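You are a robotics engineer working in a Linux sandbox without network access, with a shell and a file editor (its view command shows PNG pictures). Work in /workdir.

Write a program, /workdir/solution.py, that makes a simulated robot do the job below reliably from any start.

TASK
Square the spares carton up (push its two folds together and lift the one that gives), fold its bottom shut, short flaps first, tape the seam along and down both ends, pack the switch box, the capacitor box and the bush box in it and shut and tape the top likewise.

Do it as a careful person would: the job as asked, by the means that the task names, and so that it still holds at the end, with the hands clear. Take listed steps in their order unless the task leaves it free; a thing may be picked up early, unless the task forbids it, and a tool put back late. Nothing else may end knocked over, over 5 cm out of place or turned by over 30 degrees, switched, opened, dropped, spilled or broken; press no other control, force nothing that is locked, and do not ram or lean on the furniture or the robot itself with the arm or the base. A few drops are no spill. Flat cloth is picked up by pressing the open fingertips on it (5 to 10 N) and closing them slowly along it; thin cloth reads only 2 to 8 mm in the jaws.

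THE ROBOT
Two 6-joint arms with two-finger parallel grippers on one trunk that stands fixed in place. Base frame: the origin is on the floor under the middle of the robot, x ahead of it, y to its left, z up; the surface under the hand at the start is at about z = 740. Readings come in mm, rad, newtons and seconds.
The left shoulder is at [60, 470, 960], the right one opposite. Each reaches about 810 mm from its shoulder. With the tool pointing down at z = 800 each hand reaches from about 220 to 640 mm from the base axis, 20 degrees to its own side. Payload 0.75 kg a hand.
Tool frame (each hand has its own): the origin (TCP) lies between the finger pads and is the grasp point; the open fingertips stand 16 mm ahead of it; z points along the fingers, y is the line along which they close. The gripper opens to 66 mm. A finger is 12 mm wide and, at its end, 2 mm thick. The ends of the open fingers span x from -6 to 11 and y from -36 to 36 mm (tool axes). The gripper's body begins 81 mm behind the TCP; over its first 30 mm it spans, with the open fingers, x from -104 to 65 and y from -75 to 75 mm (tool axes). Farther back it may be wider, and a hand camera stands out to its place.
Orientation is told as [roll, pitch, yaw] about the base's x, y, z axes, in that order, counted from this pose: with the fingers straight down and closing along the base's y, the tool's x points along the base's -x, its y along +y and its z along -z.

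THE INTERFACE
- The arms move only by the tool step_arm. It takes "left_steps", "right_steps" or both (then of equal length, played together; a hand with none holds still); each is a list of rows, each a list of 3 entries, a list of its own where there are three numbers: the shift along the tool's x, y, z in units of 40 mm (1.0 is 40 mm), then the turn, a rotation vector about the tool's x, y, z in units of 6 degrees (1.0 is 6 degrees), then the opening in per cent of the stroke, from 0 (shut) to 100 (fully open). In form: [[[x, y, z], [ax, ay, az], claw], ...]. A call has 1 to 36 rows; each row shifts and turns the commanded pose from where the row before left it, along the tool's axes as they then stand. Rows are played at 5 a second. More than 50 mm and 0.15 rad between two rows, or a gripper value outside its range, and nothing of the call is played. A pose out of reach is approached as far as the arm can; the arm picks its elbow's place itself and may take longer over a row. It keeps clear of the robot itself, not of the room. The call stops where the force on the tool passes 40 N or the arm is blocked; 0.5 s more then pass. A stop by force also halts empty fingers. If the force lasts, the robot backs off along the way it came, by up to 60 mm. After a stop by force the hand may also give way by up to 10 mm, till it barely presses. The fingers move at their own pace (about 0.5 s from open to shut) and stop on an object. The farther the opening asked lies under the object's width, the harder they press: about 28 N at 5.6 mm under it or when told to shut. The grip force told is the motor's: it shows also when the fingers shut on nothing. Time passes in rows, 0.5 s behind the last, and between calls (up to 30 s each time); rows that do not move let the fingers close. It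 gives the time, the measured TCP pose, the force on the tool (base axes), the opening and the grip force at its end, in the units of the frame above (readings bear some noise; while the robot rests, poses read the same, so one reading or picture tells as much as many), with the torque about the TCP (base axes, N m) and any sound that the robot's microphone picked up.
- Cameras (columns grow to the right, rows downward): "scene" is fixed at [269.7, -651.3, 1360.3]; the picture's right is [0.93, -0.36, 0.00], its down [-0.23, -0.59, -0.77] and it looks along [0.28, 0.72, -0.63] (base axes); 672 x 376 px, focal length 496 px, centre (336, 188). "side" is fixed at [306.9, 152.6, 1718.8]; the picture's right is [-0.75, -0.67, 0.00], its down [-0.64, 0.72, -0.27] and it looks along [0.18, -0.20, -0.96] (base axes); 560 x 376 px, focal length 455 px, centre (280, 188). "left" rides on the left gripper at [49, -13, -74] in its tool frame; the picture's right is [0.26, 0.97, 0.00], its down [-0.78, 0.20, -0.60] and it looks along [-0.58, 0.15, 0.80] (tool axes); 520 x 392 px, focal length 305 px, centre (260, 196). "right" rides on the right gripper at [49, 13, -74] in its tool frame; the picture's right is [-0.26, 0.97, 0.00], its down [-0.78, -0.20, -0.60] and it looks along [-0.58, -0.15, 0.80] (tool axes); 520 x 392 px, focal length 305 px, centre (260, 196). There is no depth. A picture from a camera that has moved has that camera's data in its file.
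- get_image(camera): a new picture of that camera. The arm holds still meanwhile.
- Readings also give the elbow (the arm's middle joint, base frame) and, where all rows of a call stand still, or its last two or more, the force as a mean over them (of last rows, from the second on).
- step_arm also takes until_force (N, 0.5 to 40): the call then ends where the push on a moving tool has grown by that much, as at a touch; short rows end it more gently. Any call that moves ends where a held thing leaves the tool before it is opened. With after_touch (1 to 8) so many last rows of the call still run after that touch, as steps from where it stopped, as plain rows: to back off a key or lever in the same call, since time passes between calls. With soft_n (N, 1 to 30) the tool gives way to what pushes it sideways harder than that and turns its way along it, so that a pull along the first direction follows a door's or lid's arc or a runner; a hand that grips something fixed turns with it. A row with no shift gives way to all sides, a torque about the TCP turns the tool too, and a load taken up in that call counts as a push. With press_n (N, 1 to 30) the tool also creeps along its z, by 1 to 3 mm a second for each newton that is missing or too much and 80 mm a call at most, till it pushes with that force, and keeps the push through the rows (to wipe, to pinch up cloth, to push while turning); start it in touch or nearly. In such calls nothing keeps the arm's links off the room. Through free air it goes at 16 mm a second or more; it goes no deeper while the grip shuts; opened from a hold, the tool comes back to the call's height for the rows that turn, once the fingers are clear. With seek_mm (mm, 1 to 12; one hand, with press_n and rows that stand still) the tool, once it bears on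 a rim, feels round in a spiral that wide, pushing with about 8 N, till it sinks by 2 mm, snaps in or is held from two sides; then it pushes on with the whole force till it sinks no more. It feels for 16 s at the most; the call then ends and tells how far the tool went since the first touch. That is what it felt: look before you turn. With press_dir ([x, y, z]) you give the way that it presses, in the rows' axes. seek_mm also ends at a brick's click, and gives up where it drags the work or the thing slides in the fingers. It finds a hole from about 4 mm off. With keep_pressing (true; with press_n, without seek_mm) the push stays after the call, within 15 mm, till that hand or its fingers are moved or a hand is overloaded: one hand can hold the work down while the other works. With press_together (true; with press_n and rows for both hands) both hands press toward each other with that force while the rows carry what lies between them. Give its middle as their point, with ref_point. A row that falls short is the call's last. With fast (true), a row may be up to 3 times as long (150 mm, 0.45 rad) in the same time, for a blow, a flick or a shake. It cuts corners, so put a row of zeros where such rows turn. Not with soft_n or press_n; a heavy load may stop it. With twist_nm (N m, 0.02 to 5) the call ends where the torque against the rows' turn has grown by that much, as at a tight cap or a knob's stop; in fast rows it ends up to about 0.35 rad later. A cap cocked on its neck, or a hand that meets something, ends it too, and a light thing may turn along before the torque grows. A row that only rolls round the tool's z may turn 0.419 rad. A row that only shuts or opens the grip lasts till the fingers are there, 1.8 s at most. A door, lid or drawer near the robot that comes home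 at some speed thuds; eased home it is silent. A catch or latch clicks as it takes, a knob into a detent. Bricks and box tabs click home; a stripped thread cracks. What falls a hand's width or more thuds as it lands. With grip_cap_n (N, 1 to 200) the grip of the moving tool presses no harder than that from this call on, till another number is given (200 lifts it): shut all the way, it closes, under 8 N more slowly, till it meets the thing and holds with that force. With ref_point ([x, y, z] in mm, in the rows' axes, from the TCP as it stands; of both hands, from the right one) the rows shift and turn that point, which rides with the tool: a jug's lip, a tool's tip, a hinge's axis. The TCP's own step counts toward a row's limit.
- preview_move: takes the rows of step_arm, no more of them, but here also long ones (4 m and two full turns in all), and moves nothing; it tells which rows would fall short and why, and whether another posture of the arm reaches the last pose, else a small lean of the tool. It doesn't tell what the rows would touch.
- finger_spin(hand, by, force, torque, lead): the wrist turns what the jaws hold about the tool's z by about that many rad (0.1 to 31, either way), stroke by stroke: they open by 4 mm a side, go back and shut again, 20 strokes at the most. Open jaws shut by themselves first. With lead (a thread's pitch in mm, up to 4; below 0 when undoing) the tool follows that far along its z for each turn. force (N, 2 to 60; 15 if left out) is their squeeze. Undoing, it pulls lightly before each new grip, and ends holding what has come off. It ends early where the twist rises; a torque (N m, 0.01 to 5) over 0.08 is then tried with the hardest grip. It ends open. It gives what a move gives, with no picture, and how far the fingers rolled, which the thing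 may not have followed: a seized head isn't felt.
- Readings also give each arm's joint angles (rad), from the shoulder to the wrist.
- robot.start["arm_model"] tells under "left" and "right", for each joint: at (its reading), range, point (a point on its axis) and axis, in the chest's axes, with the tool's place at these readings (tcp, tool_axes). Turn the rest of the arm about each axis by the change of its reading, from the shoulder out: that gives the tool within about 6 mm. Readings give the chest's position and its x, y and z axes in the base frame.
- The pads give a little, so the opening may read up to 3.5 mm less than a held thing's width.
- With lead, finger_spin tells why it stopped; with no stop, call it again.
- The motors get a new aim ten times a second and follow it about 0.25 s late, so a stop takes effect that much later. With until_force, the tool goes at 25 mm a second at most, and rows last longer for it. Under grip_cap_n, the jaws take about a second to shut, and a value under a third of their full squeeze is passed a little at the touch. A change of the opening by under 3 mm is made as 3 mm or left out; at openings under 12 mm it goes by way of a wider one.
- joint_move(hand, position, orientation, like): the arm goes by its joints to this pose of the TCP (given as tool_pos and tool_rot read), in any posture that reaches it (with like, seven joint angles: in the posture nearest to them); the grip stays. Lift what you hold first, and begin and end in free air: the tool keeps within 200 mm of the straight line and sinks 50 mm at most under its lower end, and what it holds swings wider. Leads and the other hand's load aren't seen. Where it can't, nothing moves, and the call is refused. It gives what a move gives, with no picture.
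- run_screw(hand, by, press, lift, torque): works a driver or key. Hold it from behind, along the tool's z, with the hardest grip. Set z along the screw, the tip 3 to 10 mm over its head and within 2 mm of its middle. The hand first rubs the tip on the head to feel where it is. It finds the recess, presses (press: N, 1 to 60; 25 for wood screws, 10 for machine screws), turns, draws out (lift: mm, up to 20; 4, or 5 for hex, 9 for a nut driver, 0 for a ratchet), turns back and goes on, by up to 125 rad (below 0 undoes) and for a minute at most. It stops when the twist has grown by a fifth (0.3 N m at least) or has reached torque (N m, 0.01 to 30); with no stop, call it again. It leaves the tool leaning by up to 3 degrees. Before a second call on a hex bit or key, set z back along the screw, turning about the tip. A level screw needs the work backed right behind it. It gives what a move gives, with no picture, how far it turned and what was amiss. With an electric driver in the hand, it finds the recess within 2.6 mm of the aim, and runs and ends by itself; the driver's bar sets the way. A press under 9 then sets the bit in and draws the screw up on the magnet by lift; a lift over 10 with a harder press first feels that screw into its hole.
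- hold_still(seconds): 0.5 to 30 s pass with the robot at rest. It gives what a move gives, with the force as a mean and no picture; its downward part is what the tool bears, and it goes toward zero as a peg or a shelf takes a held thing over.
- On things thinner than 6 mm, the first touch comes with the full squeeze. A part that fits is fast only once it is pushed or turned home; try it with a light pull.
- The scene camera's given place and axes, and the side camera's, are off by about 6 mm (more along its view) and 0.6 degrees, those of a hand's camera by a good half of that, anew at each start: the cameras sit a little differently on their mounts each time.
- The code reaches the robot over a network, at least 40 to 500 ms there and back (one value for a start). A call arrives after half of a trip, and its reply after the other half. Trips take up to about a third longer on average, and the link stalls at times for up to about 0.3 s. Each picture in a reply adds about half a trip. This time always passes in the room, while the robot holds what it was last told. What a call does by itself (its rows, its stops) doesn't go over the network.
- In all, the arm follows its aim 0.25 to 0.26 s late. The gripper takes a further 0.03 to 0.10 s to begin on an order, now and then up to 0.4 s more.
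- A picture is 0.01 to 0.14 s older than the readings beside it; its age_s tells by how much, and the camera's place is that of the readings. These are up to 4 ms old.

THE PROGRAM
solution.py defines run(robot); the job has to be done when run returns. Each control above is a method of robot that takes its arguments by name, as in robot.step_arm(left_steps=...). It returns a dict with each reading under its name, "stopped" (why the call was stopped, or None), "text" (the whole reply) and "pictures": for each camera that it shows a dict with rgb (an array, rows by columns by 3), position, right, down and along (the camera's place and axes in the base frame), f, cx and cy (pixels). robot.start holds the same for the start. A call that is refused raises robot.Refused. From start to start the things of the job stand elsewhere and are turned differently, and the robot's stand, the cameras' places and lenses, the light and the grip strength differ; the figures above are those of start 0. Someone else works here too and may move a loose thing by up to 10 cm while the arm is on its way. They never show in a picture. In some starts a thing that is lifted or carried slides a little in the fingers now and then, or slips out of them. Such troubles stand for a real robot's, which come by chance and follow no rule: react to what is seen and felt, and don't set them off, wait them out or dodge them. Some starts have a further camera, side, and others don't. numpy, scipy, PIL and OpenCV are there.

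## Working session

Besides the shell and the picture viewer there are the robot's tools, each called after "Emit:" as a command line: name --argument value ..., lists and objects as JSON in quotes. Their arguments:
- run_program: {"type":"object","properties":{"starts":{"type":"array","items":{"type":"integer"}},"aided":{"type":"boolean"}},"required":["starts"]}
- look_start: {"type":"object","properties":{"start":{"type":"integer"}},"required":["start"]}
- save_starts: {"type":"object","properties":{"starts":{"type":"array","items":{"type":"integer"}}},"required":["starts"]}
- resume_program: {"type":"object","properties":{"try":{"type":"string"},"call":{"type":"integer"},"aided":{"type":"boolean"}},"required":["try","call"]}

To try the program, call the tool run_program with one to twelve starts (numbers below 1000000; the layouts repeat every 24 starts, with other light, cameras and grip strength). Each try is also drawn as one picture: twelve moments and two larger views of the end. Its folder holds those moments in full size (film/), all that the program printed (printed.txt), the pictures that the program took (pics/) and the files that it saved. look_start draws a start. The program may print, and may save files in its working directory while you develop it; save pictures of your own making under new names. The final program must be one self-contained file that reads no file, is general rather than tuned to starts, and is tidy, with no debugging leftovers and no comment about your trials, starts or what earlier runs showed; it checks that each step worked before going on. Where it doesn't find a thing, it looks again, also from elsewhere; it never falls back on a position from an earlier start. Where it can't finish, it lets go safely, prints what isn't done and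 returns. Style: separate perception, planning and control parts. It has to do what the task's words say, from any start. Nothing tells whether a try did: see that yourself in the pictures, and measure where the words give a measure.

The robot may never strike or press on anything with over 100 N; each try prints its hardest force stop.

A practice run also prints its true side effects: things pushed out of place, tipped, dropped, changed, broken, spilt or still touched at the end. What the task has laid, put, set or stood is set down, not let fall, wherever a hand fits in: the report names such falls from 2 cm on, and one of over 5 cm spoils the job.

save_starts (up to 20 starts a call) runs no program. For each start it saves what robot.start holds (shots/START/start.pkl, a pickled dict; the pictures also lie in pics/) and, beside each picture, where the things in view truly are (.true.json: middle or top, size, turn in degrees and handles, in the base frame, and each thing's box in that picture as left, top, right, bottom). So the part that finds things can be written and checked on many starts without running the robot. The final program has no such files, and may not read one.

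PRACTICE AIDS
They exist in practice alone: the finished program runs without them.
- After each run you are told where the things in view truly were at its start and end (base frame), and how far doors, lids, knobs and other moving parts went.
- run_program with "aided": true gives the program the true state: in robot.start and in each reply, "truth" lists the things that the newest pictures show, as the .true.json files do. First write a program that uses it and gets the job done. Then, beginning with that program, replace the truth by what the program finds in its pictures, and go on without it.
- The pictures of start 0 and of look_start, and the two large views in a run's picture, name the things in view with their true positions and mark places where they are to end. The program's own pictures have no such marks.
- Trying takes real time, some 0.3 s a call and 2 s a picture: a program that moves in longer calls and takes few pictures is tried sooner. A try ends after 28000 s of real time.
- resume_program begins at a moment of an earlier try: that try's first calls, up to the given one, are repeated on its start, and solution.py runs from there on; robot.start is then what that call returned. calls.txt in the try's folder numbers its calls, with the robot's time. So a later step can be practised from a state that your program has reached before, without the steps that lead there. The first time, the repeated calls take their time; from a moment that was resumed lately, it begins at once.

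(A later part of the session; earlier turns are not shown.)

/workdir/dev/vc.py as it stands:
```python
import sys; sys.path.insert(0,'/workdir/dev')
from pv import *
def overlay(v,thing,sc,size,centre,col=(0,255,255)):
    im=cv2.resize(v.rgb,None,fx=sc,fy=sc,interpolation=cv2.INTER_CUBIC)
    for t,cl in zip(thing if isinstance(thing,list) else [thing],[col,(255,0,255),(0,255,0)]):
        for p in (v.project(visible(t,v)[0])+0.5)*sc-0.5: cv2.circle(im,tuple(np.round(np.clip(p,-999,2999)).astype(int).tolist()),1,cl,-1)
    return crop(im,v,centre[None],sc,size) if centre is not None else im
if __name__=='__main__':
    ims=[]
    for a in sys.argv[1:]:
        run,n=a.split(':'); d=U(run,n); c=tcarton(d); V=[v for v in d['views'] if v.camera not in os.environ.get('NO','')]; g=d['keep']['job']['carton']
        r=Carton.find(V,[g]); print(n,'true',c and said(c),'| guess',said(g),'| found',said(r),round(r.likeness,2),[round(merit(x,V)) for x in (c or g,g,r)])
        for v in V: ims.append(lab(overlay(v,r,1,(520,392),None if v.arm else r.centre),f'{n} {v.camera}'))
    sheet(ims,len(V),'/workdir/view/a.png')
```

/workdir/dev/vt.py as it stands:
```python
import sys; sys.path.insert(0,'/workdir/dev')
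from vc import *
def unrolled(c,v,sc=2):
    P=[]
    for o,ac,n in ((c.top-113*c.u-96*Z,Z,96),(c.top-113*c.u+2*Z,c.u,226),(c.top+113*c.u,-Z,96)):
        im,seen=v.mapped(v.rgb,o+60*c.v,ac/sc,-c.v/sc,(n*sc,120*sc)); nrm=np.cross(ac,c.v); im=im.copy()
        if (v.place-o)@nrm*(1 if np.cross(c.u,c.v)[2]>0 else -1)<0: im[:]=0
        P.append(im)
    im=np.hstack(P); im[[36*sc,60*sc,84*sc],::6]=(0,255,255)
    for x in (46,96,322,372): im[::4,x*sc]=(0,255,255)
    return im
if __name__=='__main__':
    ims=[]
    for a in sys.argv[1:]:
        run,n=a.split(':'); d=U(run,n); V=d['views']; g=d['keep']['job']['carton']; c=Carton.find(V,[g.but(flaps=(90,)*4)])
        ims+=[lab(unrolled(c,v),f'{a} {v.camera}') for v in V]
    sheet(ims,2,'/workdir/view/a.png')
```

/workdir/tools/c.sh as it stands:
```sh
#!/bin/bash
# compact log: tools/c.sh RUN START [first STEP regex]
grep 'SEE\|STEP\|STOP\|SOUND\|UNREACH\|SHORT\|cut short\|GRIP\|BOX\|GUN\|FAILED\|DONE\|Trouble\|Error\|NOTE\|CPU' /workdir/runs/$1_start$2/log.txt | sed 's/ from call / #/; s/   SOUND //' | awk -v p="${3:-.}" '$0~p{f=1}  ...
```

Emit:
run_program --starts '[9,6,7,19,1,11]' --aided true

```text
start 9: the program ran to its end; ended at 835 s after 437 calls; force stops 0; side effects: none; picture: runs/074_start9/film.png
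truly, at the start (base frame, mm): spares carton middle [405.0, 38.0, 742.0], turned -68.0 degrees; switch box middle [543.0, 274.0, 762.0], turned -97.0 degrees; spares carton inside top [366.0, 22.0, 818.0], turned -68.0 degrees; capacitor box middle [376.0, 304.0, 761.0], turned -104.0 degrees; bush box middle [459.0, 289.0, 759.0], turned -100.0 degrees; spares carton left bottom flap middle [315.0, 39.0, 748.0], turned to 0.0 degrees (shut 90.0, open 0.0); spares carton front bottom flap middle [325.0, 5.0, 742.0], turned to 0.0 degrees (shut 90.0, open 0.0); spares tray middle [459.0, 289.0, 746.0], turned -100.0 degrees; spares carton left wall middle [392.0, 71.0, 748.0], turned to 2.0 degrees (shut 90.0, open 0.0); spares carton back bottom flap middle [382.0, -133.0, 751.0], turned to 0.0 degrees (shut 90.0, open 0.0); spares carton back wall middle [462.0, -101.0, 751.0], turned to 178.0 degrees (shut 90.0, open 0.0); spares carton right bottom flap middle [399.0, -164.0, 744.0], turned to -0.0 degrees (shut 90.0, open 0.0); spares carton left top flap middle [468.0, 102.0, 748.0], turned to 0.0 degrees (shut 90.0, open 0.0); spares carton front top flap middle [485.0, 71.0, 742.0], turned to 0.0 degrees (shut 90.0, open 0.0); spares carton right wall middle [475.0, -133.0, 744.0], turned to 2.0 degrees (shut 90.0, open 0.0); spares carton back top flap middle [542.0, -68.0, 751.0], turned to 0.0 degrees (shut 90.0, open 0.0)
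truly, at the end (base frame, mm): spares carton middle [428.0, -40.0, 790.0], turned -34.0 degrees; red tape gun middle [452.0, -349.0, 769.0], turned -4.0 degrees; spares carton left top flap middle [324.0, -63.0, 834.0], turned to 90.0 degrees (shut 90.0, open 0.0); spares carton left wall middle [293.0, -42.0, 790.0], turned to 89.9 degrees (shut 90.0, open 0.0); spares carton right top flap middle [447.0, -145.0, 834.0], turned to 90.0 degrees (shut 90.0, open 0.0); spares carton right wall middle [479.0, -166.0, 790.0], turned to 89.9 degrees (shut 90.0, open 0.0); spares carton back top flap middle [364.0, -136.0, 838.0], turned to 90.1 degrees (shut 90.0, open 0.0); spares carton back wall middle [343.0, -168.0, 790.0], turned to 90.1 degrees (shut 90.0, open 0.0); spares carton front top flap middle [407.0, -72.0, 838.0], turned to 90.3 degrees (shut 90.0, open 0.0)
truly, parts that move: spares carton left bottom flap turns from 90 (shut) to 0 (open) degrees: 0 at the start, -0.2 to 134.3 on the way, 89.7 at the end; spares carton front bottom flap turns from 90 (shut) to 0 (open) degrees: 0 at the start, 0 to 90.3 on the way, 90 at the end; spares carton left wall turns from 90 (shut) to 0 (open) degrees: 2 at the start, 2 to 135 on the way, 89.9 at the end; spares carton back bottom flap turns from 90 (shut) to 0 (open) degrees: 0 at the start, 0 to 90.3 on the way, 90 at the end; spares carton back wall turns from 90 (shut) to 0 (open) degrees: 178 at the start, 45 to 178 on the way, 90.1 at the end; spares carton right bottom flap turns from 90 (shut) to 0 (open) degrees: -0 at the start, -0.9 to 134 on the way, 89.7 at the end; spares carton left top flap turns from 90 (shut) to 0 (open) degrees: 0 at the start, -95.7 to 133.4 on the way, 90 at the end;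 spares carton front top flap turns from 90 (shut) to 0 (open) degrees: 0 at the start, -94.2 to 90.3 on the way, 90.3 at the end

start 6: the program ran to its end; ended at 904 s after 437 calls; force stops 0; side effects: none; picture: runs/074_start6/film.png
truly, at the start (base frame, mm): spares carton middle [471.0, 52.0, 742.0], turned -89.0 degrees; switch box middle [567.0, 272.0, 762.0], turned -79.0 degrees; spares carton inside top [429.0, 51.0, 818.0], turned -89.0 degrees; capacitor box middle [398.0, 249.0, 761.0], turned -86.0 degrees; bush box middle [483.0, 260.0, 759.0], turned -82.0 degrees; spares carton back bottom flap middle [387.0, -99.0, 751.0], turned to 0.0 degrees (shut 90.0, open 0.0); spares carton front bottom flap middle [384.0, 51.0, 742.0], turned to 0.0 degrees (shut 90.0, open 0.0); spares carton left bottom flap middle [388.0, 86.0, 748.0], turned to 0.0 degrees (shut 90.0, open 0.0); spares carton back wall middle [473.0, -98.0, 751.0], turned to 178.0 degrees (shut 90.0, open 0.0); spares carton left wall middle [470.0, 87.0, 748.0], turned to 2.0 degrees (shut 90.0, open 0.0); spares tray middle [483.0, 260.0, 746.0], turned -82.0 degrees; spares carton back top flap middle [559.0, -97.0, 751.0], turned to 0.0 degrees (shut 90.0, open 0.0); spares carton front top flap middle [557.0, 53.0, 742.0], turned to 0.0 degrees (shut 90.0, open 0.0); spares carton left top flap middle [553.0, 88.0, 748.0], turned to 0.0 degrees (shut 90.0, open 0.0); red tape gun middle [436.0, -309.0, 769.0], turned 13.0 degrees
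truly, at the end (base frame, mm): spares carton middle [431.0, -49.0, 790.0], turned -36.0 degrees; red tape gun middle [429.0, -322.0, 769.0], turned 11.0 degrees; spares carton left top flap middle [326.0, -69.0, 834.0], turned to 90.0 degrees (shut 90.0, open 0.0); spares carton left wall middle [295.0, -46.0, 790.0], turned to 89.9 degrees (shut 90.0, open 0.0); spares carton right top flap middle [446.0, -154.0, 834.0], turned to 90.0 degrees (shut 90.0, open 0.0); spares carton right wall middle [477.0, -176.0, 790.0], turned to 89.9 degrees (shut 90.0, open 0.0); spares carton back top flap middle [364.0, -143.0, 838.0], turned to 90.2 degrees (shut 90.0, open 0.0); spares carton back wall middle [342.0, -174.0, 790.0], turned to 90.1 degrees (shut 90.0, open 0.0); spares carton front top flap middle [409.0, -80.0, 838.0], turned to 90.3 degrees (shut 90.0, open 0.0)
truly, parts that move: spares carton back bottom flap turns from 90 (shut) to 0 (open) degrees: 0 at the start, -0.7 to 90.3 on the way, 90 at the end; spares carton front bottom flap turns from 90 (shut) to 0 (open) degrees: 0 at the start, -0.5 to 90.3 on the way, 90 at the end; spares carton left bottom flap turns from 90 (shut) to 0 (open) degrees: 0 at the start, -2.5 to 134.6 on the way, 89.7 at the end; spares carton back wall turns from 90 (shut) to 0 (open) degrees: 178 at the start, 45 to 178 on the way, 90.1 at the end; spares carton left wall turns from 90 (shut) to 0 (open) degrees: 2 at the start, 2 to 135 on the way, 89.9 at the end; spares carton back top flap turns from 90 (shut) to 0 (open) degrees: 0 at the start, -100.1 to 90.3 on the way, 90.2 at the end; spares carton front top flap turns from 90 (shut) to 0 (open) degrees: 0 at the start, -90.8 to 90.3 on the way, 90.3 at the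 end; spares carton left top flap turns from 90 (shut) to 0 (open) degrees: 0 at the start, -96.8 to 133.3 on the way, 90 at the end

start 7: the program ran to its end; ended at 937 s after 392 calls; force stops 0; side effects: none; picture: runs/074_start7/film.png
truly, at the start (base frame, mm): spares carton middle [437.0, 4.0, 742.0], turned -108.0 degrees; switch box middle [544.0, 264.0, 762.0], turned -98.0 degrees; spares carton inside top [396.0, 16.0, 818.0], turned -108.0 degrees; capacitor box middle [377.0, 298.0, 761.0], turned -105.0 degrees; bush box middle [460.0, 281.0, 759.0], turned -102.0 degrees; spares carton front bottom flap middle [354.0, 30.0, 742.0], turned to 0.0 degrees (shut 90.0, open 0.0); spares carton back bottom flap middle [308.0, -113.0, 751.0], turned to 0.0 degrees (shut 90.0, open 0.0); spares carton left bottom flap middle [369.0, 62.0, 748.0], turned to 0.0 degrees (shut 90.0, open 0.0); spares carton back wall middle [391.0, -139.0, 751.0], turned to 178.0 degrees (shut 90.0, open 0.0); spares carton left wall middle [447.0, 37.0, 748.0], turned to 2.0 degrees (shut 90.0, open 0.0); spares carton front top flap middle [519.0, -23.0, 742.0], turned to 0.0 degrees (shut 90.0, open 0.0); spares carton left top flap middle [526.0, 12.0, 748.0], turned to 0.0 degrees (shut 90.0, open 0.0); spares carton back top flap middle [473.0, -166.0, 751.0], turned to 0.0 degrees (shut 90.0, open 0.0); spares tray middle [460.0, 281.0, 746.0], turned -102.0 degrees; red tape gun middle [445.0, -343.0, 769.0], turned 3.0 degrees
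truly, at the end (base frame, mm): spares carton middle [355.0, -177.0, 864.0], turned -34.0 degrees; switch box middle [544.0, 264.0, 762.0], turned -98.0 degrees; spares carton inside top [398.0, -113.0, 906.0], turned -34.0 degrees; capacitor box middle [377.0, 298.0, 761.0], turned -105.0 degrees; bush box middle [460.0, 281.0, 759.0], turned -102.0 degrees; spares carton left bottom flap middle [337.0, -73.0, 908.0], turned to 90.0 degrees (shut 90.0, open 0.0); spares carton left wall middle [306.0, -51.0, 864.0], turned to 89.3 degrees (shut 90.0, open 0.0); spares carton right bottom flap middle [460.0, -155.0, 908.0], turned to 90.0 degrees (shut 90.0, open 0.0); spares carton right wall middle [491.0, -176.0, 864.0], turned to 89.3 degrees (shut 90.0, open 0.0); spares carton front bottom flap middle [376.0, -145.0, 912.0], turned to 90.0 degrees (shut 90.0, open 0.0); red tape gun middle [434.0, -337.0, 769.0], turned 2.0 degrees; spares carton back bottom flap middle [421.0, -82.0, 912.0], turned to 90.3 degrees (shut 90.0, open 0.0); spares carton left top flap middle [306.0, -51.0, 782.0], turned to 0.0 degrees (shut 90.0, open 0.0); spares carton right top flap middle [491.0, -176.0, 782.0], turned to 0.0 degrees (shut 90.0, open 0.0); spares carton back wall middle [442.0, -50.0, 864.0], turned to 90.7 degrees (shut 90.0, open 0.0); spares carton front top flap middle [355.0, -176.0, 778.0], turned to 1.3 degrees (shut 90.0, open 0.0)
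truly, parts that move: spares carton front bottom flap turns from 90 (shut) to 0 (open) degrees: 0 at the start, 0 to 90.3 on the way, 90 at the end; spares carton back bottom flap turns from 90 (shut) to 0 (open) degrees: 0 at the start, 0 to 90.3 on the way, 90.3 at the end; spares carton left bottom flap turns from 90 (shut) to 0 (open) degrees: 0 at the start, -1 to 134.4 on the way, 90 at the end; spares carton back wall turns from 90 (shut) to 0 (open) degrees: 178 at the start, 45 to 178 on the way, 90.7 at the end; spares carton left wall turns from 90 (shut) to 0 (open) degrees: 2 at the start, 2 to 135 on the way, 89.3 at the end; spares carton front top flap turns from 90 (shut) to 0 (open) degrees: 0 at the start, -0.8 to 4.2 on the way, 1.3 at the end; spares carton left top flap turns from 90 (shut) to 0 (open) degrees: 0 at the start, 0 to 0 on the way, 0 at the end; spares carton back top flap turns from 90 (shut) to 0 (open) degrees: 0 at the start, -3 to 2 on the way, -0.2 at the end

start 19: the program ran to its end; ended at 1079 s after 506 calls; force stops 0; side effects: none; picture: runs/074_start19/film.png
truly, at the start (base frame, mm): spares carton middle [432.0, 49.0, 742.0], turned -113.0 degrees; switch box middle [539.0, 296.0, 762.0], turned -83.0 degrees; spares carton inside top [393.0, 66.0, 818.0], turned -113.0 degrees; capacitor box middle [369.0, 286.0, 761.0], turned -90.0 degrees; bush box middle [454.0, 291.0, 759.0], turned -87.0 degrees; spares carton back bottom flap middle [293.0, -55.0, 751.0], turned to 0.0 degrees (shut 90.0, open 0.0); spares carton back wall middle [373.0, -89.0, 751.0], turned to 178.0 degrees (shut 90.0, open 0.0); spares carton right wall middle [359.0, -121.0, 744.0], turned to 2.0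 degrees (shut 90.0, open 0.0); spares carton front bottom flap middle [352.0, 83.0, 742.0], turned to 0.0 degrees (shut 90.0, open 0.0); spares tray middle [454.0, 291.0, 746.0], turned -87.0 degrees; spares carton left bottom flap middle [370.0, 114.0, 748.0], turned to 0.0 degrees (shut 90.0, open 0.0); spares carton left wall middle [445.0, 82.0, 748.0], turned to 2.0 degrees (shut 90.0, open 0.0); spares carton back top flap middle [452.0, -122.0, 751.0], turned to 0.0 degrees (shut 90.0, open 0.0); spares carton right top flap middle [435.0, -153.0, 744.0], turned to -0.0 degrees (shut 90.0, open 0.0); spares carton front top flap middle [511.0, 15.0, 742.0], turned to 0.0 degrees (shut 90.0, open 0.0); spares carton left top flap middle [521.0, 49.0, 748.0], turned to 0.0 degrees (shut 90.0, open 0.0)
truly, at the end (base frame, mm): spares carton middle [438.0, -44.0, 790.0], turned -34.0 degrees; red tape gun middle [428.0, -367.0, 769.0], turned -13.0 degrees; spares carton left top flap middle [334.0, -67.0, 834.0], turned to 90.0 degrees (shut 90.0, open 0.0); spares carton left wall middle [303.0, -45.0, 790.0], turned to 89.9 degrees (shut 90.0, open 0.0); spares carton right top flap middle [457.0, -149.0, 834.0], turned to 90.0 degrees (shut 90.0, open 0.0); spares carton right wall middle [488.0, -170.0, 790.0], turned to 89.9 degrees (shut 90.0, open 0.0); spares carton back top flap middle [374.0, -140.0, 838.0], turned to 90.1 degrees (shut 90.0, open 0.0); spares carton back wall middle [353.0, -171.0, 790.0], turned to 90.1 degrees (shut 90.0, open 0.0); spares carton front top flap middle [417.0, -76.0, 838.0], turned to 90.3 degrees (shut 90.0, open 0.0); leaflet middle [725.0, -27.0, 873.0], turned -79.0 degrees
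truly, parts that move: spares carton back bottom flap turns from 90 (shut) to 0 (open) degrees: 0 at the start, 0 to 90.3 on the way, 90 at the end; spares carton back wall turns from 90 (shut) to 0 (open) degrees: 178 at the start, 45 to 178 on the way, 90.1 at the end; spares carton right wall turns from 90 (shut) to 0 (open) degrees: 2 at the start, 2 to 135.1 on the way, 89.9 at the end; spares carton front bottom flap turns from 90 (shut) to 0 (open) degrees: 0 at the start, 0 to 90.3 on the way, 90 at the end; spares carton left bottom flap turns from 90 (shut) to 0 (open) degrees: 0 at the start, 0 to 135 on the way, 89.7 at the end; spares carton left wall turns from 90 (shut) to 0 (open) degrees: 2 at the start, 2 to 135.1 on the way, 89.9 at the end; spares carton back top flap turns from 90 (shut) to 0 (open) degrees: 0 at the start, -91.9 to 90.3 on the way, 90.1 at the end; spares carton right top flap turns from 90 (shut) to 0 (open) degrees: -0 at the start, -93.8 to 135.2 on the way, 90 at the end

start 1: the program ran to its end; ended at 1068 s after 439 calls; force stops 0; side effects: none; picture: runs/074_start1/film.png
truly, at the start (base frame, mm): spares carton middle [402.0, 4.0, 742.0], turned -81.0 degrees; switch box middle [524.0, 292.0, 762.0], turned -69.0 degrees; spares carton inside top [360.0, -3.0, 818.0], turned -81.0 degrees; capacitor box middle [361.0, 242.0, 761.0], turned -76.0 degrees; bush box middle [442.0, 267.0, 759.0], turned -73.0 degrees; spares tray middle [442.0, 267.0, 746.0], turned -73.0 degrees; spares carton front bottom flap middle [316.0, -10.0, 742.0], turned to 0.0 degrees (shut 90.0, open 0.0); spares carton left bottom flap middle [315.0, 26.0, 748.0], turned to 0.0 degrees (shut 90.0, open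 0.0); spares carton left wall middle [396.0, 39.0, 748.0], turned to 2.0 degrees (shut 90.0, open 0.0); spares carton back bottom flap middle [340.0, -158.0, 751.0], turned to 0.0 degrees (shut 90.0, open 0.0); spares carton back wall middle [425.0, -144.0, 751.0], turned to 178.0 degrees (shut 90.0, open 0.0); spares carton left top flap middle [478.0, 52.0, 748.0], turned to 0.0 degrees (shut 90.0, open 0.0); spares carton front top flap middle [487.0, 17.0, 742.0], turned to 0.0 degrees (shut 90.0, open 0.0); spares carton back top flap middle [511.0, -131.0, 751.0], turned to 0.0 degrees (shut 90.0, open 0.0); spares carton right top flap middle [512.0, -166.0, 744.0], turned to -0.0 degrees (shut 90.0, open 0.0); red tape gun middle [435.0, -321.0, 769.0], turned 13.0 degrees
truly, at the end (base frame, mm): spares carton middle [433.0, -49.0, 790.0], turned -35.0 degrees; red tape gun middle [430.0, -320.0, 769.0], turned 13.0 degrees; spares carton left top flap middle [328.0, -71.0, 834.0], turned to 90.0 degrees (shut 90.0, open 0.0); spares carton left wall middle [297.0, -49.0, 790.0], turned to 89.9 degrees (shut 90.0, open 0.0); spares carton right top flap middle [450.0, -154.0, 834.0], turned to 90.0 degrees (shut 90.0, open 0.0); spares carton right wall middle [481.0, -176.0, 790.0], turned to 89.9 degrees (shut 90.0, open 0.0); spares carton back top flap middle [367.0, -144.0, 838.0], turned to 90.0 degrees (shut 90.0, open 0.0); spares carton back wall middle [345.0, -176.0, 790.0], turned to 90.1 degrees (shut 90.0, open 0.0); spares carton front top flap middle [411.0, -81.0, 838.0], turned to 90.3 degrees (shut 90.0, open 0.0)
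truly, parts that move: spares carton front bottom flap turns from 90 (shut) to 0 (open) degrees: 0 at the start, 0 to 90.3 on the way, 90 at the end; spares carton left bottom flap turns from 90 (shut) to 0 (open) degrees: 0 at the start, -0.4 to 134.9 on the way, 89.7 at the end; spares carton left wall turns from 90 (shut) to 0 (open) degrees: 2 at the start, 2 to 135 on the way, 89.9 at the end; spares carton back bottom flap turns from 90 (shut) to 0 (open) degrees: 0 at the start, 0 to 90.3 on the way, 90 at the end; spares carton back wall turns from 90 (shut) to 0 (open) degrees: 178 at the start, 45 to 178 on the way, 90.1 at the end; spares carton left top flap turns from 90 (shut) to 0 (open) degrees: 0 at the start, -97.4 to 133.4 on the way, 90 at the end; spares carton front top flap turns from 90 (shut) to 0 (open) degrees: 0 at the start, -92.9 to 90.3 on the way, 90.3 at the end; spares carton back top flap turns from 90 (shut) to 0 (open) degrees: 0 at the start, -97.7 to 90.3 on the way, 90 at the end

start 11: the program ran to its end; ended at 798 s after 375 calls; force stops 0; side effects: none; picture: runs/074_start11/film.png
truly, at the start (base frame, mm): spares carton middle [437.0, -16.0, 742.0], turned -78.0 degrees; switch box middle [514.0, 233.0, 762.0], turned -84.0 degrees; spares carton inside top [395.0, -24.0, 818.0], turned -78.0 degrees; capacitor box middle [344.0, 226.0, 761.0], turned -91.0 degrees; bush box middle [429.0, 230.0, 759.0], turned -88.0 degrees; spares tray middle [429.0, 230.0, 746.0], turned -88.0 degrees; spares carton left bottom flap middle [349.0, 2.0, 748.0], turned to 0.0 degrees (shut 90.0, open 0.0); spares carton front bottom flap middle [352.0, -33.0, 742.0], turned to 0.0 degrees (shut 90.0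, open 0.0); spares carton left wall middle [429.0, 19.0, 748.0], turned to 2.0 degrees (shut 90.0, open 0.0); spares carton back bottom flap middle [383.0, -180.0, 751.0], turned to 0.0 degrees (shut 90.0, open 0.0); spares carton left top flap middle [510.0, 35.0, 748.0], turned to 0.0 degrees (shut 90.0, open 0.0); spares carton right bottom flap middle [394.0, -214.0, 744.0], turned to -0.0 degrees (shut 90.0, open 0.0); spares carton back wall middle [467.0, -163.0, 751.0], turned to 178.0 degrees (shut 90.0, open 0.0); spares carton front top flap middle [521.0, 2.0, 742.0], turned to 0.0 degrees (shut 90.0, open 0.0); spares carton back top flap middle [552.0, -145.0, 751.0], turned to 0.0 degrees (shut 90.0, open 0.0); spares carton right top flap middle [555.0, -180.0, 744.0], turned to -0.0 degrees (shut 90.0, open 0.0)
truly, at the end (base frame, mm): spares carton middle [455.0, 12.0, 790.0], turned -69.0 degrees; switch box middle [370.0, -23.0, 762.0], turned -160.0 degrees; spares carton inside top [383.0, -15.0, 748.0], turned -69.0 degrees; capacitor box middle [365.0, 210.0, 761.0], turned -97.0 degrees; bush box middle [431.0, 229.0, 759.0], turned -87.0 degrees; spares carton right top flap middle [435.0, -149.0, 856.0], turned to -54.6 degrees (shut 90.0, open 0.0); spares carton left top flap middle [331.0, 118.0, 856.0], turned to -55.0 degrees (shut 90.0, open 0.0); spares carton back top flap middle [283.0, -55.0, 861.0], turned to -53.8 degrees (shut 90.0, open 0.0); spares carton front top flap middle [483.0, 23.0, 861.0], turned to -53.0 degrees (shut 90.0, open 0.0); spares carton right wall middle [424.0, -120.0, 790.0], turned to 89.7 degrees (shut 90.0, open 0.0); spares carton back wall middle [312.0, -44.0, 790.0], turned to 90.3 degrees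 (shut 90.0, open 0.0); spares carton left wall middle [343.0, 88.0, 790.0], turned to 89.7 degrees (shut 90.0, open 0.0); spares carton right bottom flap middle [410.0, -84.0, 746.0], turned to 89.7 degrees (shut 90.0, open 0.0); spares tray middle [429.0, 229.0, 746.0], turned -88.0 degrees; spares carton back bottom flap middle [347.0, -30.0, 742.0], turned to 89.9 degrees (shut 90.0, open 0.0); spares carton front bottom flap middle [419.0, -2.0, 742.0], turned to 90.0 degrees (shut 90.0, open 0.0)
truly, parts that move: spares carton left bottom flap turns from 90 (shut) to 0 (open) degrees: 0 at the start, -0.7 to 134.3 on the way, 89.7 at the end; spares carton front bottom flap turns from 90 (shut) to 0 (open) degrees: 0 at the start, 0 to 90.3 on the way, 90 at the end; spares carton left wall turns from 90 (shut) to 0 (open) degrees: 2 at the start, 2 to 135 on the way, 89.7 at the end; spares carton back bottom flap turns from 90 (shut) to 0 (open) degrees: 0 at the start, 0 to 90.3 on the way, 89.9 at the end; spares carton left top flap turns from 90 (shut) to 0 (open) degrees: 0 at the start, -97.4 to 0.8 on the way, -55 at the end; spares carton right bottom flap turns from 90 (shut) to 0 (open) degrees: -0 at the start, -0.4 to 133.7 on the way, 89.7 at the end; spares carton back wall turns from 90 (shut) to 0 (open) degrees: 178 at the start, 45 to 178 on the way, 90.3 at the end; spares carton front top flap turns from 90 (shut) to 0 (open) degrees: 0 at the start, -94.5 to 2.1 on the way, -53 at the end
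```

```bash
cd /workdir; tools/c.sh 074 9 'STEP tape'; echo; tools/c.sh 074 11 'STEP spread the short'
```

```text
STEP tape the seam #147 t284
GUN [594 -423] -6.0 0.32 err [-3 -1]
GRIP [-4 -2 -5] [-1 3 -1] 0.28
      3 heard: rip
heard: rip, rip
heard: rip, rip, rip
      2 heard: rip
heard: snap
SEE [389 -109] yaw 56.0 up sh 89.9 [90 90 90 90]  TAPED L0.23 err [-1 -2 -1 0] [0 0 0 0]
STEP turn the carton to face the robot #196 t395
SEE [415 -27] yaw 1.0 up sh 89.9 [90 90 90 90]  TAPED L0.22 err [-1 -1 0 0] [0 0 0 0]
STEP lay the carton over #210 t418
SEE [455 -25] yaw 1.9 lying sh 90.0 [0 0 0 0] closed  L0.21 err [-1 -1 0 0] [0 0 0 0]
STEP stand the carton up #226 t447
SEE [364 -16] yaw 13.0 up sh 90.0 [0 0 -1 2] closed  L0.24 err [-1 0 -1 0] [0 1 -1 1]
STEP spread the long flaps #243 t472
SEE [363 -19] yaw 11.3 up sh 90.0 [0 -1 -53 -53] closed  L0.28 err [-1 0 0 0] [0 0 0 1]
STEP spread the short flaps #257 t499
SEE [361 -18] yaw 11.1 up sh 90.0 [-54 -55 -53 -53] closed  L0.31 err [-1 0 0 0] [0 0 0 1]
STEP pack the switch box #271 t525
BOX switch box [551 265 778] 82 0.46 err [0 -2 -2] -1
BOX switch box [354 -27 783] 10 0.24 err [4 -8 3] 0
SEE [362 -18] yaw 11.2 up sh 90.0 [-54 -55 -53 -54] closed  L0.32 err [-1 0 0 0] [0 0 0 1]
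STEP pack the capacitor box #290 t554
BOX capacitor box [411 282 777] 76 0.22 err [0 -4 -1] 0
  cut short: the capacitor box was moved
SEE [362 -18] yaw 11.1 up sh 90.0 [-54 -55 -53 -53] closed  L0.31 err [-1 0 0 0] [0 0 0 1]
STEP pack the capacitor box #302 t575
BOX capacitor box [412 285 776] 76 0.36 err [1 -1 -2] 0
BOX capacitor box [353 32 780] 102 0.18 err [13 -7 -1] -90
SEE [362 -18] yaw 11.2 up sh 90.0 [-54 -55 -53 -53] closed  L0.32 err [-1 0 0 0] [0 0 0 1]
STEP pack the bush box #321 t603
BOX bush box [470 280 772] 77 0.46 err [1 -1 -2] 0
BOX bush box [358 -76 775] 10 0.26 err [-1 -1 -2] 0
SEE [362 -18] yaw 11.2 up sh 90.0 [-54 -55 -53 -54] closed  L0.31 err [-1 -1 0 0] [0 0 0 1]
STEP fold the short flaps #340 t632
SEE [364 -18] yaw 11.6 up sh 90.0 [82 82 -52 -54] closed  L0.32 err [0 -1 0 0] [2 1 1 0]
STEP fold the long flaps #355 t664
SEE [364 -18] yaw 18.4 up sh 90.0 [87 87 52 51] closed  L0.29 err [-1 -1 0 0] [0 0 2 1]
STEP turn the carton for taping #374 t705
SEE [389 -108] yaw 55.2 up sh 90.0 [87 87 53 50] closed  L0.29 err [-1 0 0 0] [0 0 3 0]
STEP tape the seam #388 t727
GUN [591 -419] -6.0 0.3 err [-2 -1]
GRIP [-4 0 -7] [-1 3 0] 0.28
heard: rip
heard: snap, rip
      2 heard: rip
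      2 heard: rip, rip, rip
      2 heard: rip
heard: rip, snap, rip
heard: snap
SEE [389 -110] yaw 55.6 up sh 90.0 [90 90 90 90] closed TAPED L0.24 err [-2 -1 0 0] [0 0 0 0]
DONE t835
CPU 148 MB 310

STEP spread the short flaps #257 t559
SEE [360 -18] yaw 10.6 up sh 90.0 [-54 -55 -54 -53] closed  L0.28 err [-1 -1 0 0] [1 0 -1 0]
STEP pack the switch box #271 t589
BOX switch box [511 239 780] 96 0.26 err [1 1 0] -1
BOX switch box [346 -22 782] 8 0.18 err [0 0 2] 0
SEE [361 -18] yaw 10.7 up sh 90.0 [-54 -55 -52 -54] closed  L0.26 err [0 0 0 0] [1 -1 1 -1]
STEP pack the capacitor box #290 t622
BOX capacitor box [373 210 777] 103 0.16 err [8 -4 -1] 17
  cut short: the capacitor box was moved
SEE [361 -18] yaw 10.6 up sh 90.0 [-55 -55 -53 -54] closed  L0.26 err [0 -1 0 0] [0 -1 1 0]
STEP pack the capacitor box #302 t646
BOX capacitor box [364 213 777] 86 0.31 err [-1 0 -1] 1
   SHORT left hand out of reach, approached as far as the arm can: row 19 (row 19: the arm would meet the other arm; short by 15.0 mm and 0.105 rad)
  cut short: a pose is out of reach
   UNREACH 312 left [345 46 1038] [-1 1 -3] 0.0 room 0.05 [ 1.   0.8  0.4 -0.1  2.1  1.4]
SEE [367 -17] yaw 13.8 up sh 90.0 [-55 -55 -54 -55] closed  L0.26 err [0 -1 1 0] [0 0 -1 -1]
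STEP pack the capacitor box #321 t687
BOX capacitor box [364 213 777] 82 0.24 err [0 -1 -1] -3
   SHORT left hand out of reach, approached as far as the arm can: row 18 (row 18: the arm would meet the other arm; short by 16.0 mm and 0.105 rad)
  cut short: a pose is out of reach
   UNREACH 331 left [347 46 1039] [-4 6 -17] 3.3 room 0.05 [ 1.   0.8  0.4 -0.   2.1  1.4]
SEE [372 -15] yaw 16.9 up sh 90.0 [-55 -55 -56 -54] closed  L0.29 err [0 0 1 0] [0 -1 -2 -1]
STEP pack the capacitor box #340 t728
BOX capacitor box [361 213 776] 83 0.16 err [-1 0 -2] -1
   SHORT left hand out of reach, approached as far as the arm can: row 18 (row 18: the arm would meet the other arm; short by 16.0 mm and 0.105 rad)
  cut short: a pose is out of reach
   UNREACH 350 left [348 44 1036] [-7 10 -27] 5.8 room 0.05 [ 1.   0.9  0.4 -0.   2.1  1.5]
SEE [381 -11] yaw 21.9 up sh 90.0 [-55 -56 -55 -55] closed  L0.28 err [0 0 1 0] [0 -1 -2 -1]
STEP pack the capacitor box #359 t769
BOX capacitor box [360 217 776] 84 0.23 err [-1 2 -2] 1
  cut short: the capacitor box was moved
SEE [381 -11] yaw 21.8 up sh 90.0 [-55 -55 -55 -55] closed  L0.27 err [0 0 0 0] [0 -1 -2 -1]
STEP pack the capacitor box #375 t797
FAILED Traceback (most recent call last):
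    work_through(S,W); print('DONE',f"t{b.r['t']:.0f}")
    raise Trouble(f"could not {name}")
dbg.Trouble: could not pack the capacitor box
CPU 145 MB 325
```

```bash
cd /workdir; tools/c.sh 074 7 'STEP tape' | head -50; cat dev/tails.py; python3 dev/tails.py 074_start9 074_start6 074_start7 074_start19 074_start1 074_start11
```

```text
STEP tape the seam #147 t322
GUN [579 -388] 2.5 0.3 err [-2 -1]
GRIP [4 2 4] [-1 0 1] 0.33
      3 heard: rip
      2 heard: rip, rip, rip
heard: rip
heard: snap
SEE [386 -107] yaw 54.7 up sh 90.2 [90 90 90 90]   L0.23 err [-1 -1 0 0] [0 0 0 0]
STEP tape the seam #196 t445
GUN [578 -385] 2.9 0.3 err [-2 0]
GRIP [2 1 4] [-1 0 0] 0.34
      2 heard: rip
      2 heard: rip, rip, rip
heard: rip
heard: snap
SEE [386 -109] yaw 54.9 up sh 90.2 [90 90 90 90]   L0.24 err [-1 -1 0 1] [0 0 0 0]
STEP tape the seam #245 t569
GUN [573 -381] 3.2 0.29 err [-1 1]
GRIP [5 3 9] [-1 -1 1] 0.33
      2 heard: rip
      2 heard: rip, rip, rip
heard: rip
heard: snap
SEE [388 -111] yaw 55.2 up sh 90.2 [90 90 90 90]   L0.24 err [-1 -1 -1 1] [0 0 0 0]
STEP tape the seam #294 t692
GUN [570 -383] 2.1 0.3 err [-2 1]
   STOPPED stopped in row 3 (right hand): the held thing left the tool; the commanded pose is now the measured one
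GRIP [7 1 -11] [-1 3 0] 0.35
      2 heard: rip
      2 heard: rip, rip, rip
      2 heard: rip
heard: snap
SEE [389 -113] yaw 55.4 up sh 90.2 [90 90 90 90]   L0.23 err [-1 -1 -1 1] [0 0 0 0]
STEP tape the seam #343 t814
GUN [571 -383] 1.6 0.29 err [-1 -1]
GRIP [4 1 3] [-1 0 0] 0.32
      3 heard: rip
heard: rip, rip, rip
heard: rip, rip
heard: rip
heard: snap
SEE [390 -115] yaw 55.6 up sh 90.2 [90 90 90 90]   L0.23 err [-1 -1 0 1] [0 0 0 0]
STEP tape the seam #392 t935
FAILED Traceback (most recent call last):
    work_through(S,W); print('DONE',f"t{b.r['t']:.0f}")
    raise Trouble(f"could not {name}")
dbg.Trouble: could not tape the seam
CPU 106 MB 300
"""tails.py run...: tape tail lengths in every look at a sealed carton"""
import sys; sys.path.insert(0,'/workdir/dev')
import os; os.chdir('/tmp')
from job import *
import builtins
P=builtins.print
def tails(c,V):
    out=[]
    for side in (-1,1):
        s=''
        for depth in range(10,96,10):
            spot=c.top+side*113*c.u-(depth-5*(depth%20==0)+ 5*(depth%20==0)-5)*Z; pts=spot+np.outer((-14,-8,8,14,-44,-36,36,44),c.v); C=[]
            for v in V:
                if unit(v.place-spot)@(side*c.u)>0.2 and v.shows(pts).all():
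                    x,y=np.round(v.project(pts)).astype(int).T; r,_,b=cv2.blur(v.rgb,(3,3))[y,x].T+8.0; C.append(np.median(np.log(r/b)[:4])-np.median(np.log(r/b)[4:]))
            s+=(' ?' if not C else f' {max(C)*100:2.0f}') if os.environ.get('NUM') else '?' if not C else '#' if max(C)>0.1 else '.'
        out.append(s)
    return out
if __name__=='__main__':
  for run in sys.argv[1:]:
    for f in sorted(glob.glob(f'/workdir/runs/{run}/obs/*_look.pkl')):
        n=int(f.split('/')[-1][:3]); c=pickle.load(open(f'/workdir/runs/{run}/st/{n}.pkl','rb'))['keep']['job']['carton']
        if c and c.sealed: P(run,n,*tails(c,undump(f)['views']))
074_start9 196 ######... ####.....
074_start9 210 ######... ####.....
074_start9 437 ######### #########
074_start6 208 ######... #######..
074_start6 222 #######.. ######...
074_start6 437 ######### #########
074_start7 196 ######... .........
074_start7 245 ######... .........
074_start7 294 ######... .........
074_start7 343 ######... ###......
074_start7 392 ######... ##.......
074_start19 196 ######... #####....
074_start19 210 #######.. #####....
074_start19 506 ######### #########
074_start1 198 ######... ######...
074_start1 212 ######... ######...
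074_start1 439 ######### #########
074_start11 196 ######... ######...
074_start11 210 ######... ######...
```

```bash
cd /workdir; python3 dev/tr.py 074_start7 167 186 | cut -c1-150; python3 dev/tr.py 074_start9 176 186| cut -c1-150;  python3 dev/tr.py 074_start9 408 427| cut -c1-150; python3 dev/vt.py 074_start9:437 074_start7:196
```

```text
#167 want[-160 0 -56] l-0 push[0 0 0] model[-158 0 -62] l-1 F[-3 5 -3]  TRUE[-158 -3 -61] l-1 box[0 1 0] 
#169 want[-127 0 -54] l0 push[6 0 0] model[-124 5 -55] l-0 F[-3 -3 -6]  TRUE[-127 -1 -54] l1 box[0 1 0] 
#170 want[-127 -3 -16] l0 push[6 0 1] model[-122 0 -21] l-1 F[-6 1 -7]  TRUE[-127 -6 -20] l1 box[0 1 1] rip
#171 want[-101 -3 26] l-0 push[0 0 0] model[-100 -4 20] l-1 F[-3 6 -2]  TRUE[-101 -8 21] l-0 box[0 1 1] rip
#172 want[-99 0 18] l0 push[1 0 -6] model[-100 0 13] l-0 F[-3 3 5]  TRUE[-98 -11 15] l-0 box[0 1 0] rip
#173 want[-2 0 18] l5 push[1 0 -6] model[1 -1 13] l4 F[-2 5 2]  TRUE[4 -10 14] l4 box[0 1 0] rip, rip, rip
#174 want[-2 0 18] l5 push[1 0 -6] model[1 -2 13] l4 F[-2 3 2]  TRUE[3 -13 14] l4 box[0 2 0] 
#175 want[-2 0 18] l5 push[1 0 -6] model[2 -2 13] l4 F[-1 3 1]  TRUE[5 -12 14] l3 box[0 2 0] 
#176 want[79 1 17] l42 push[1 0 -6] model[77 -1 17] l42 F[-2 -4 2]  TRUE[83 -11 14] l40 box[0 2 0] rip, rip, rip
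#177 want[79 1 17] l42 push[1 0 -6] model[78 0 16] l42 F[-2 -3 2]  TRUE[83 -10 14] l41 box[0 0 0] 
#178 want[115 2 17] l54 push[1 0 -6] model[122 -6 -1] l52 F[-4 -5 -4]  TRUE[132 -12 -8] l49 box[0 0 1] rip
#179 want[140 6 -11] l55 push[0 0 0] model[140 7 -10] l55 F[1 0 -3]  TRUE[140 0 -10] l55 box[0 0 1] 
#180 want[123 1 -10] l55 push[-5 0 0] model[122 4 -13] l55 F[6 1 -3]  TRUE[126 -2 -17] l54 box[0 0 1] 
#181 want[123 -2 -47] l53 push[-5 0 0] model[121 1 -52] l53 F[8 3 -5]  TRUE[125 -9 -57] l51 box[-1 0 1] 
#182 want[126 -2 -44] l33 push[-4 0 0] model[123 0 -48] l34 F[8 3 -4]  TRUE[132 -10 -53] l31 box[-1 0 0] snap
#183 want[128 -2 -36] l24 push[-4 0 0] model[126 0 -39] l25 F[6 4 -4]  TRUE[137 -7 -43] l22 box[-1 0 0] 
#184 want[118 -2 134] l15 push[0 0 0] model[118 -6 128] l15 F[0 -3 -7]  TRUE[137 -8 126] l10 box[-1 0 0] 
#185 want[118 -2 134] l15 push[0 0 0] model[117 -5 129] l15 F[0 -2 -7]  TRUE[137 -10 127] l9 box[0 2 0] 
#186 want[-2 2 114] l0 push[0 0 0] model[-3 -1 108] l-0 F[2 -4 -8]  TRUE[16 -4 112] l-6 box[0 2 0] 
#176 want[79 -2 17] l42 push[1 0 -6] model[79 -1 16] l42 F[-1 -2 2]  TRUE[77 -4 14] l42 box[-1 0 0] rip, rip, rip
#177 want[79 -2 17] l42 push[1 0 -6] model[80 -1 16] l42 F[-1 -1 2]  TRUE[77 -6 14] l42 box[-1 -1 0] 
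#178 want[114 -1 17] l54 push[1 0 -6] model[125 -4 4] l52 F[-2 -2 -4]  TRUE[128 -3 -3] l49 box[-1 -2 0] rip
#179 want[140 2 -11] l55 push[0 0 0] model[140 5 -12] l55 F[0 0 -2]  TRUE[134 5 -10] l56 box[-1 -2 0] 
#180 want[122 -1 -10] l55 push[-5 0 0] model[122 2 -14] l55 F[6 1 -4]  TRUE[127 1 -22] l52 box[-3 -1 0] rip
#181 want[122 -3 -47] l53 push[-5 0 0] model[122 -1 -55] l53 F[6 2 -6]  TRUE[127 -3 -62] l50 box[-3 -1 0] 
#182 want[126 -2 -44] l33 push[-4 0 0] model[126 1 -46] l33 F[8 4 -3]  TRUE[132 -1 -53] l31 box[-3 -1 0] snap
#183 want[128 -3 -36] l24 push[-4 0 0] model[129 0 -39] l24 F[7 5 -5]  TRUE[137 -2 -44] l22 box[-3 -1 0] 
#184 want[118 -3 134] l15 push[0 0 0] model[115 -3 128] l15 F[-1 -1 -7]  TRUE[137 -2 123] l9 box[-3 -1 0] 
#185 want[118 -3 134] l15 push[0 0 0] model[115 -3 129] l15 F[0 -1 -7]  TRUE[134 -4 124] l9 box[-2 1 0] 
#186 want[-2 -1 114] l0 push[0 0 0] model[-4 -2 111] l-0 F[1 -4 -7]  TRUE[4 -8 107] l-2 box[-2 1 0] 
#408 want[-160 0 -56] l-0 push[0 0 0] model[-160 2 -57] l-0 F[-1 0 -2]  TRUE[-162 15 -51] l0 box[-1 0 0] 
#410 want[-125 -1 -57] l0 push[7 0 0] model[-125 3 -59] l-0 F[-4 -3 -4]  TRUE[-126 2 -59] l1 box[-1 0 0] rip
#411 want[-126 -3 -19] l0 push[7 0 1] model[-125 2 -23] l-0 F[-5 0 -7]  TRUE[-126 1 -23] l1 box[-1 0 0] snap, rip
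#412 want[-99 -4 23] l-0 push[0 0 0] model[-100 -4 18] l-0 F[-3 5 -4]  TRUE[-101 -2 15] l1 box[-1 0 0] rip
#413 want[-97 -2 14] l0 push[1 0 -6] model[-99 0 14] l-0 F[-1 0 5]  TRUE[-98 -4 15] l1 box[-1 0 0] rip
#414 want[0 -2 14] l5 push[1 0 -6] model[0 0 15] l5 F[-2 4 3]  TRUE[-1 -3 14] l5 box[-1 0 0] rip, rip, rip
#415 want[0 -2 14] l5 push[1 0 -6] model[0 0 16] l5 F[-1 3 4]  TRUE[1 -2 14] l5 box[-1 0 0] 
#416 want[0 -2 14] l5 push[1 0 -6] model[0 0 15] l5 F[-2 3 3]  TRUE[0 -3 14] l5 box[-1 0 0] 
#417 want[80 -2 14] l42 push[1 0 -6] model[79 -2 13] l42 F[-2 -3 3]  TRUE[76 -6 14] l43 box[-1 0 0] rip, rip, rip
#418 want[80 -2 14] l42 push[1 0 -6] model[79 -2 13] l42 F[-2 -3 3]  TRUE[76 -6 13] l43 box[-1 0 0] 
#419 want[116 0 14] l54 push[1 0 -6] model[124 -6 2] l53 F[-1 -2 -4]  TRUE[130 -8 -6] l49 box[-1 0 0] rip
#420 want[142 4 -14] l55 push[0 0 0] model[141 5 -16] l55 F[0 -1 -3]  TRUE[134 2 -12] l56 box[-1 0 0] 
#421 want[124 0 -14] l55 push[-5 0 0] model[124 4 -18] l55 F[4 0 -3]  TRUE[126 1 -23] l53 box[-2 0 0] rip
#422 want[124 -3 -51] l53 push[-5 0 0] model[124 -1 -57] l53 F[9 3 -7]  TRUE[128 -4 -63] l50 box[-2 1 0] rip, snap, rip
#423 want[127 -2 -47] l33 push[-5 0 0] model[127 1 -49] l34 F[6 2 -4]  TRUE[131 -3 -52] l32 box[-2 1 0] snap
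#424 want[130 -3 -39] l24 push[-5 0 0] model[131 0 -42] l24 F[7 3 -4]  TRUE[136 -2 -46] l22 box[-2 1 0] 
#425 want[120 -3 131] l15 push[0 0 0] model[116 -6 127] l15 F[1 -1 -6]  TRUE[134 -7 122] l10 box[-3 0 0] 
#426 want[120 -3 131] l15 push[0 0 0] model[116 -6 128] l15 F[0 0 -6]  TRUE[134 -7 123] l10 box[-2 0 0] 
#427 want[0 1 111] l0 push[0 0 0] model[-4 0 107] l-0 F[1 -3 -6]  TRUE[3 -6 105] l-1 box[-2 0 0] 
```

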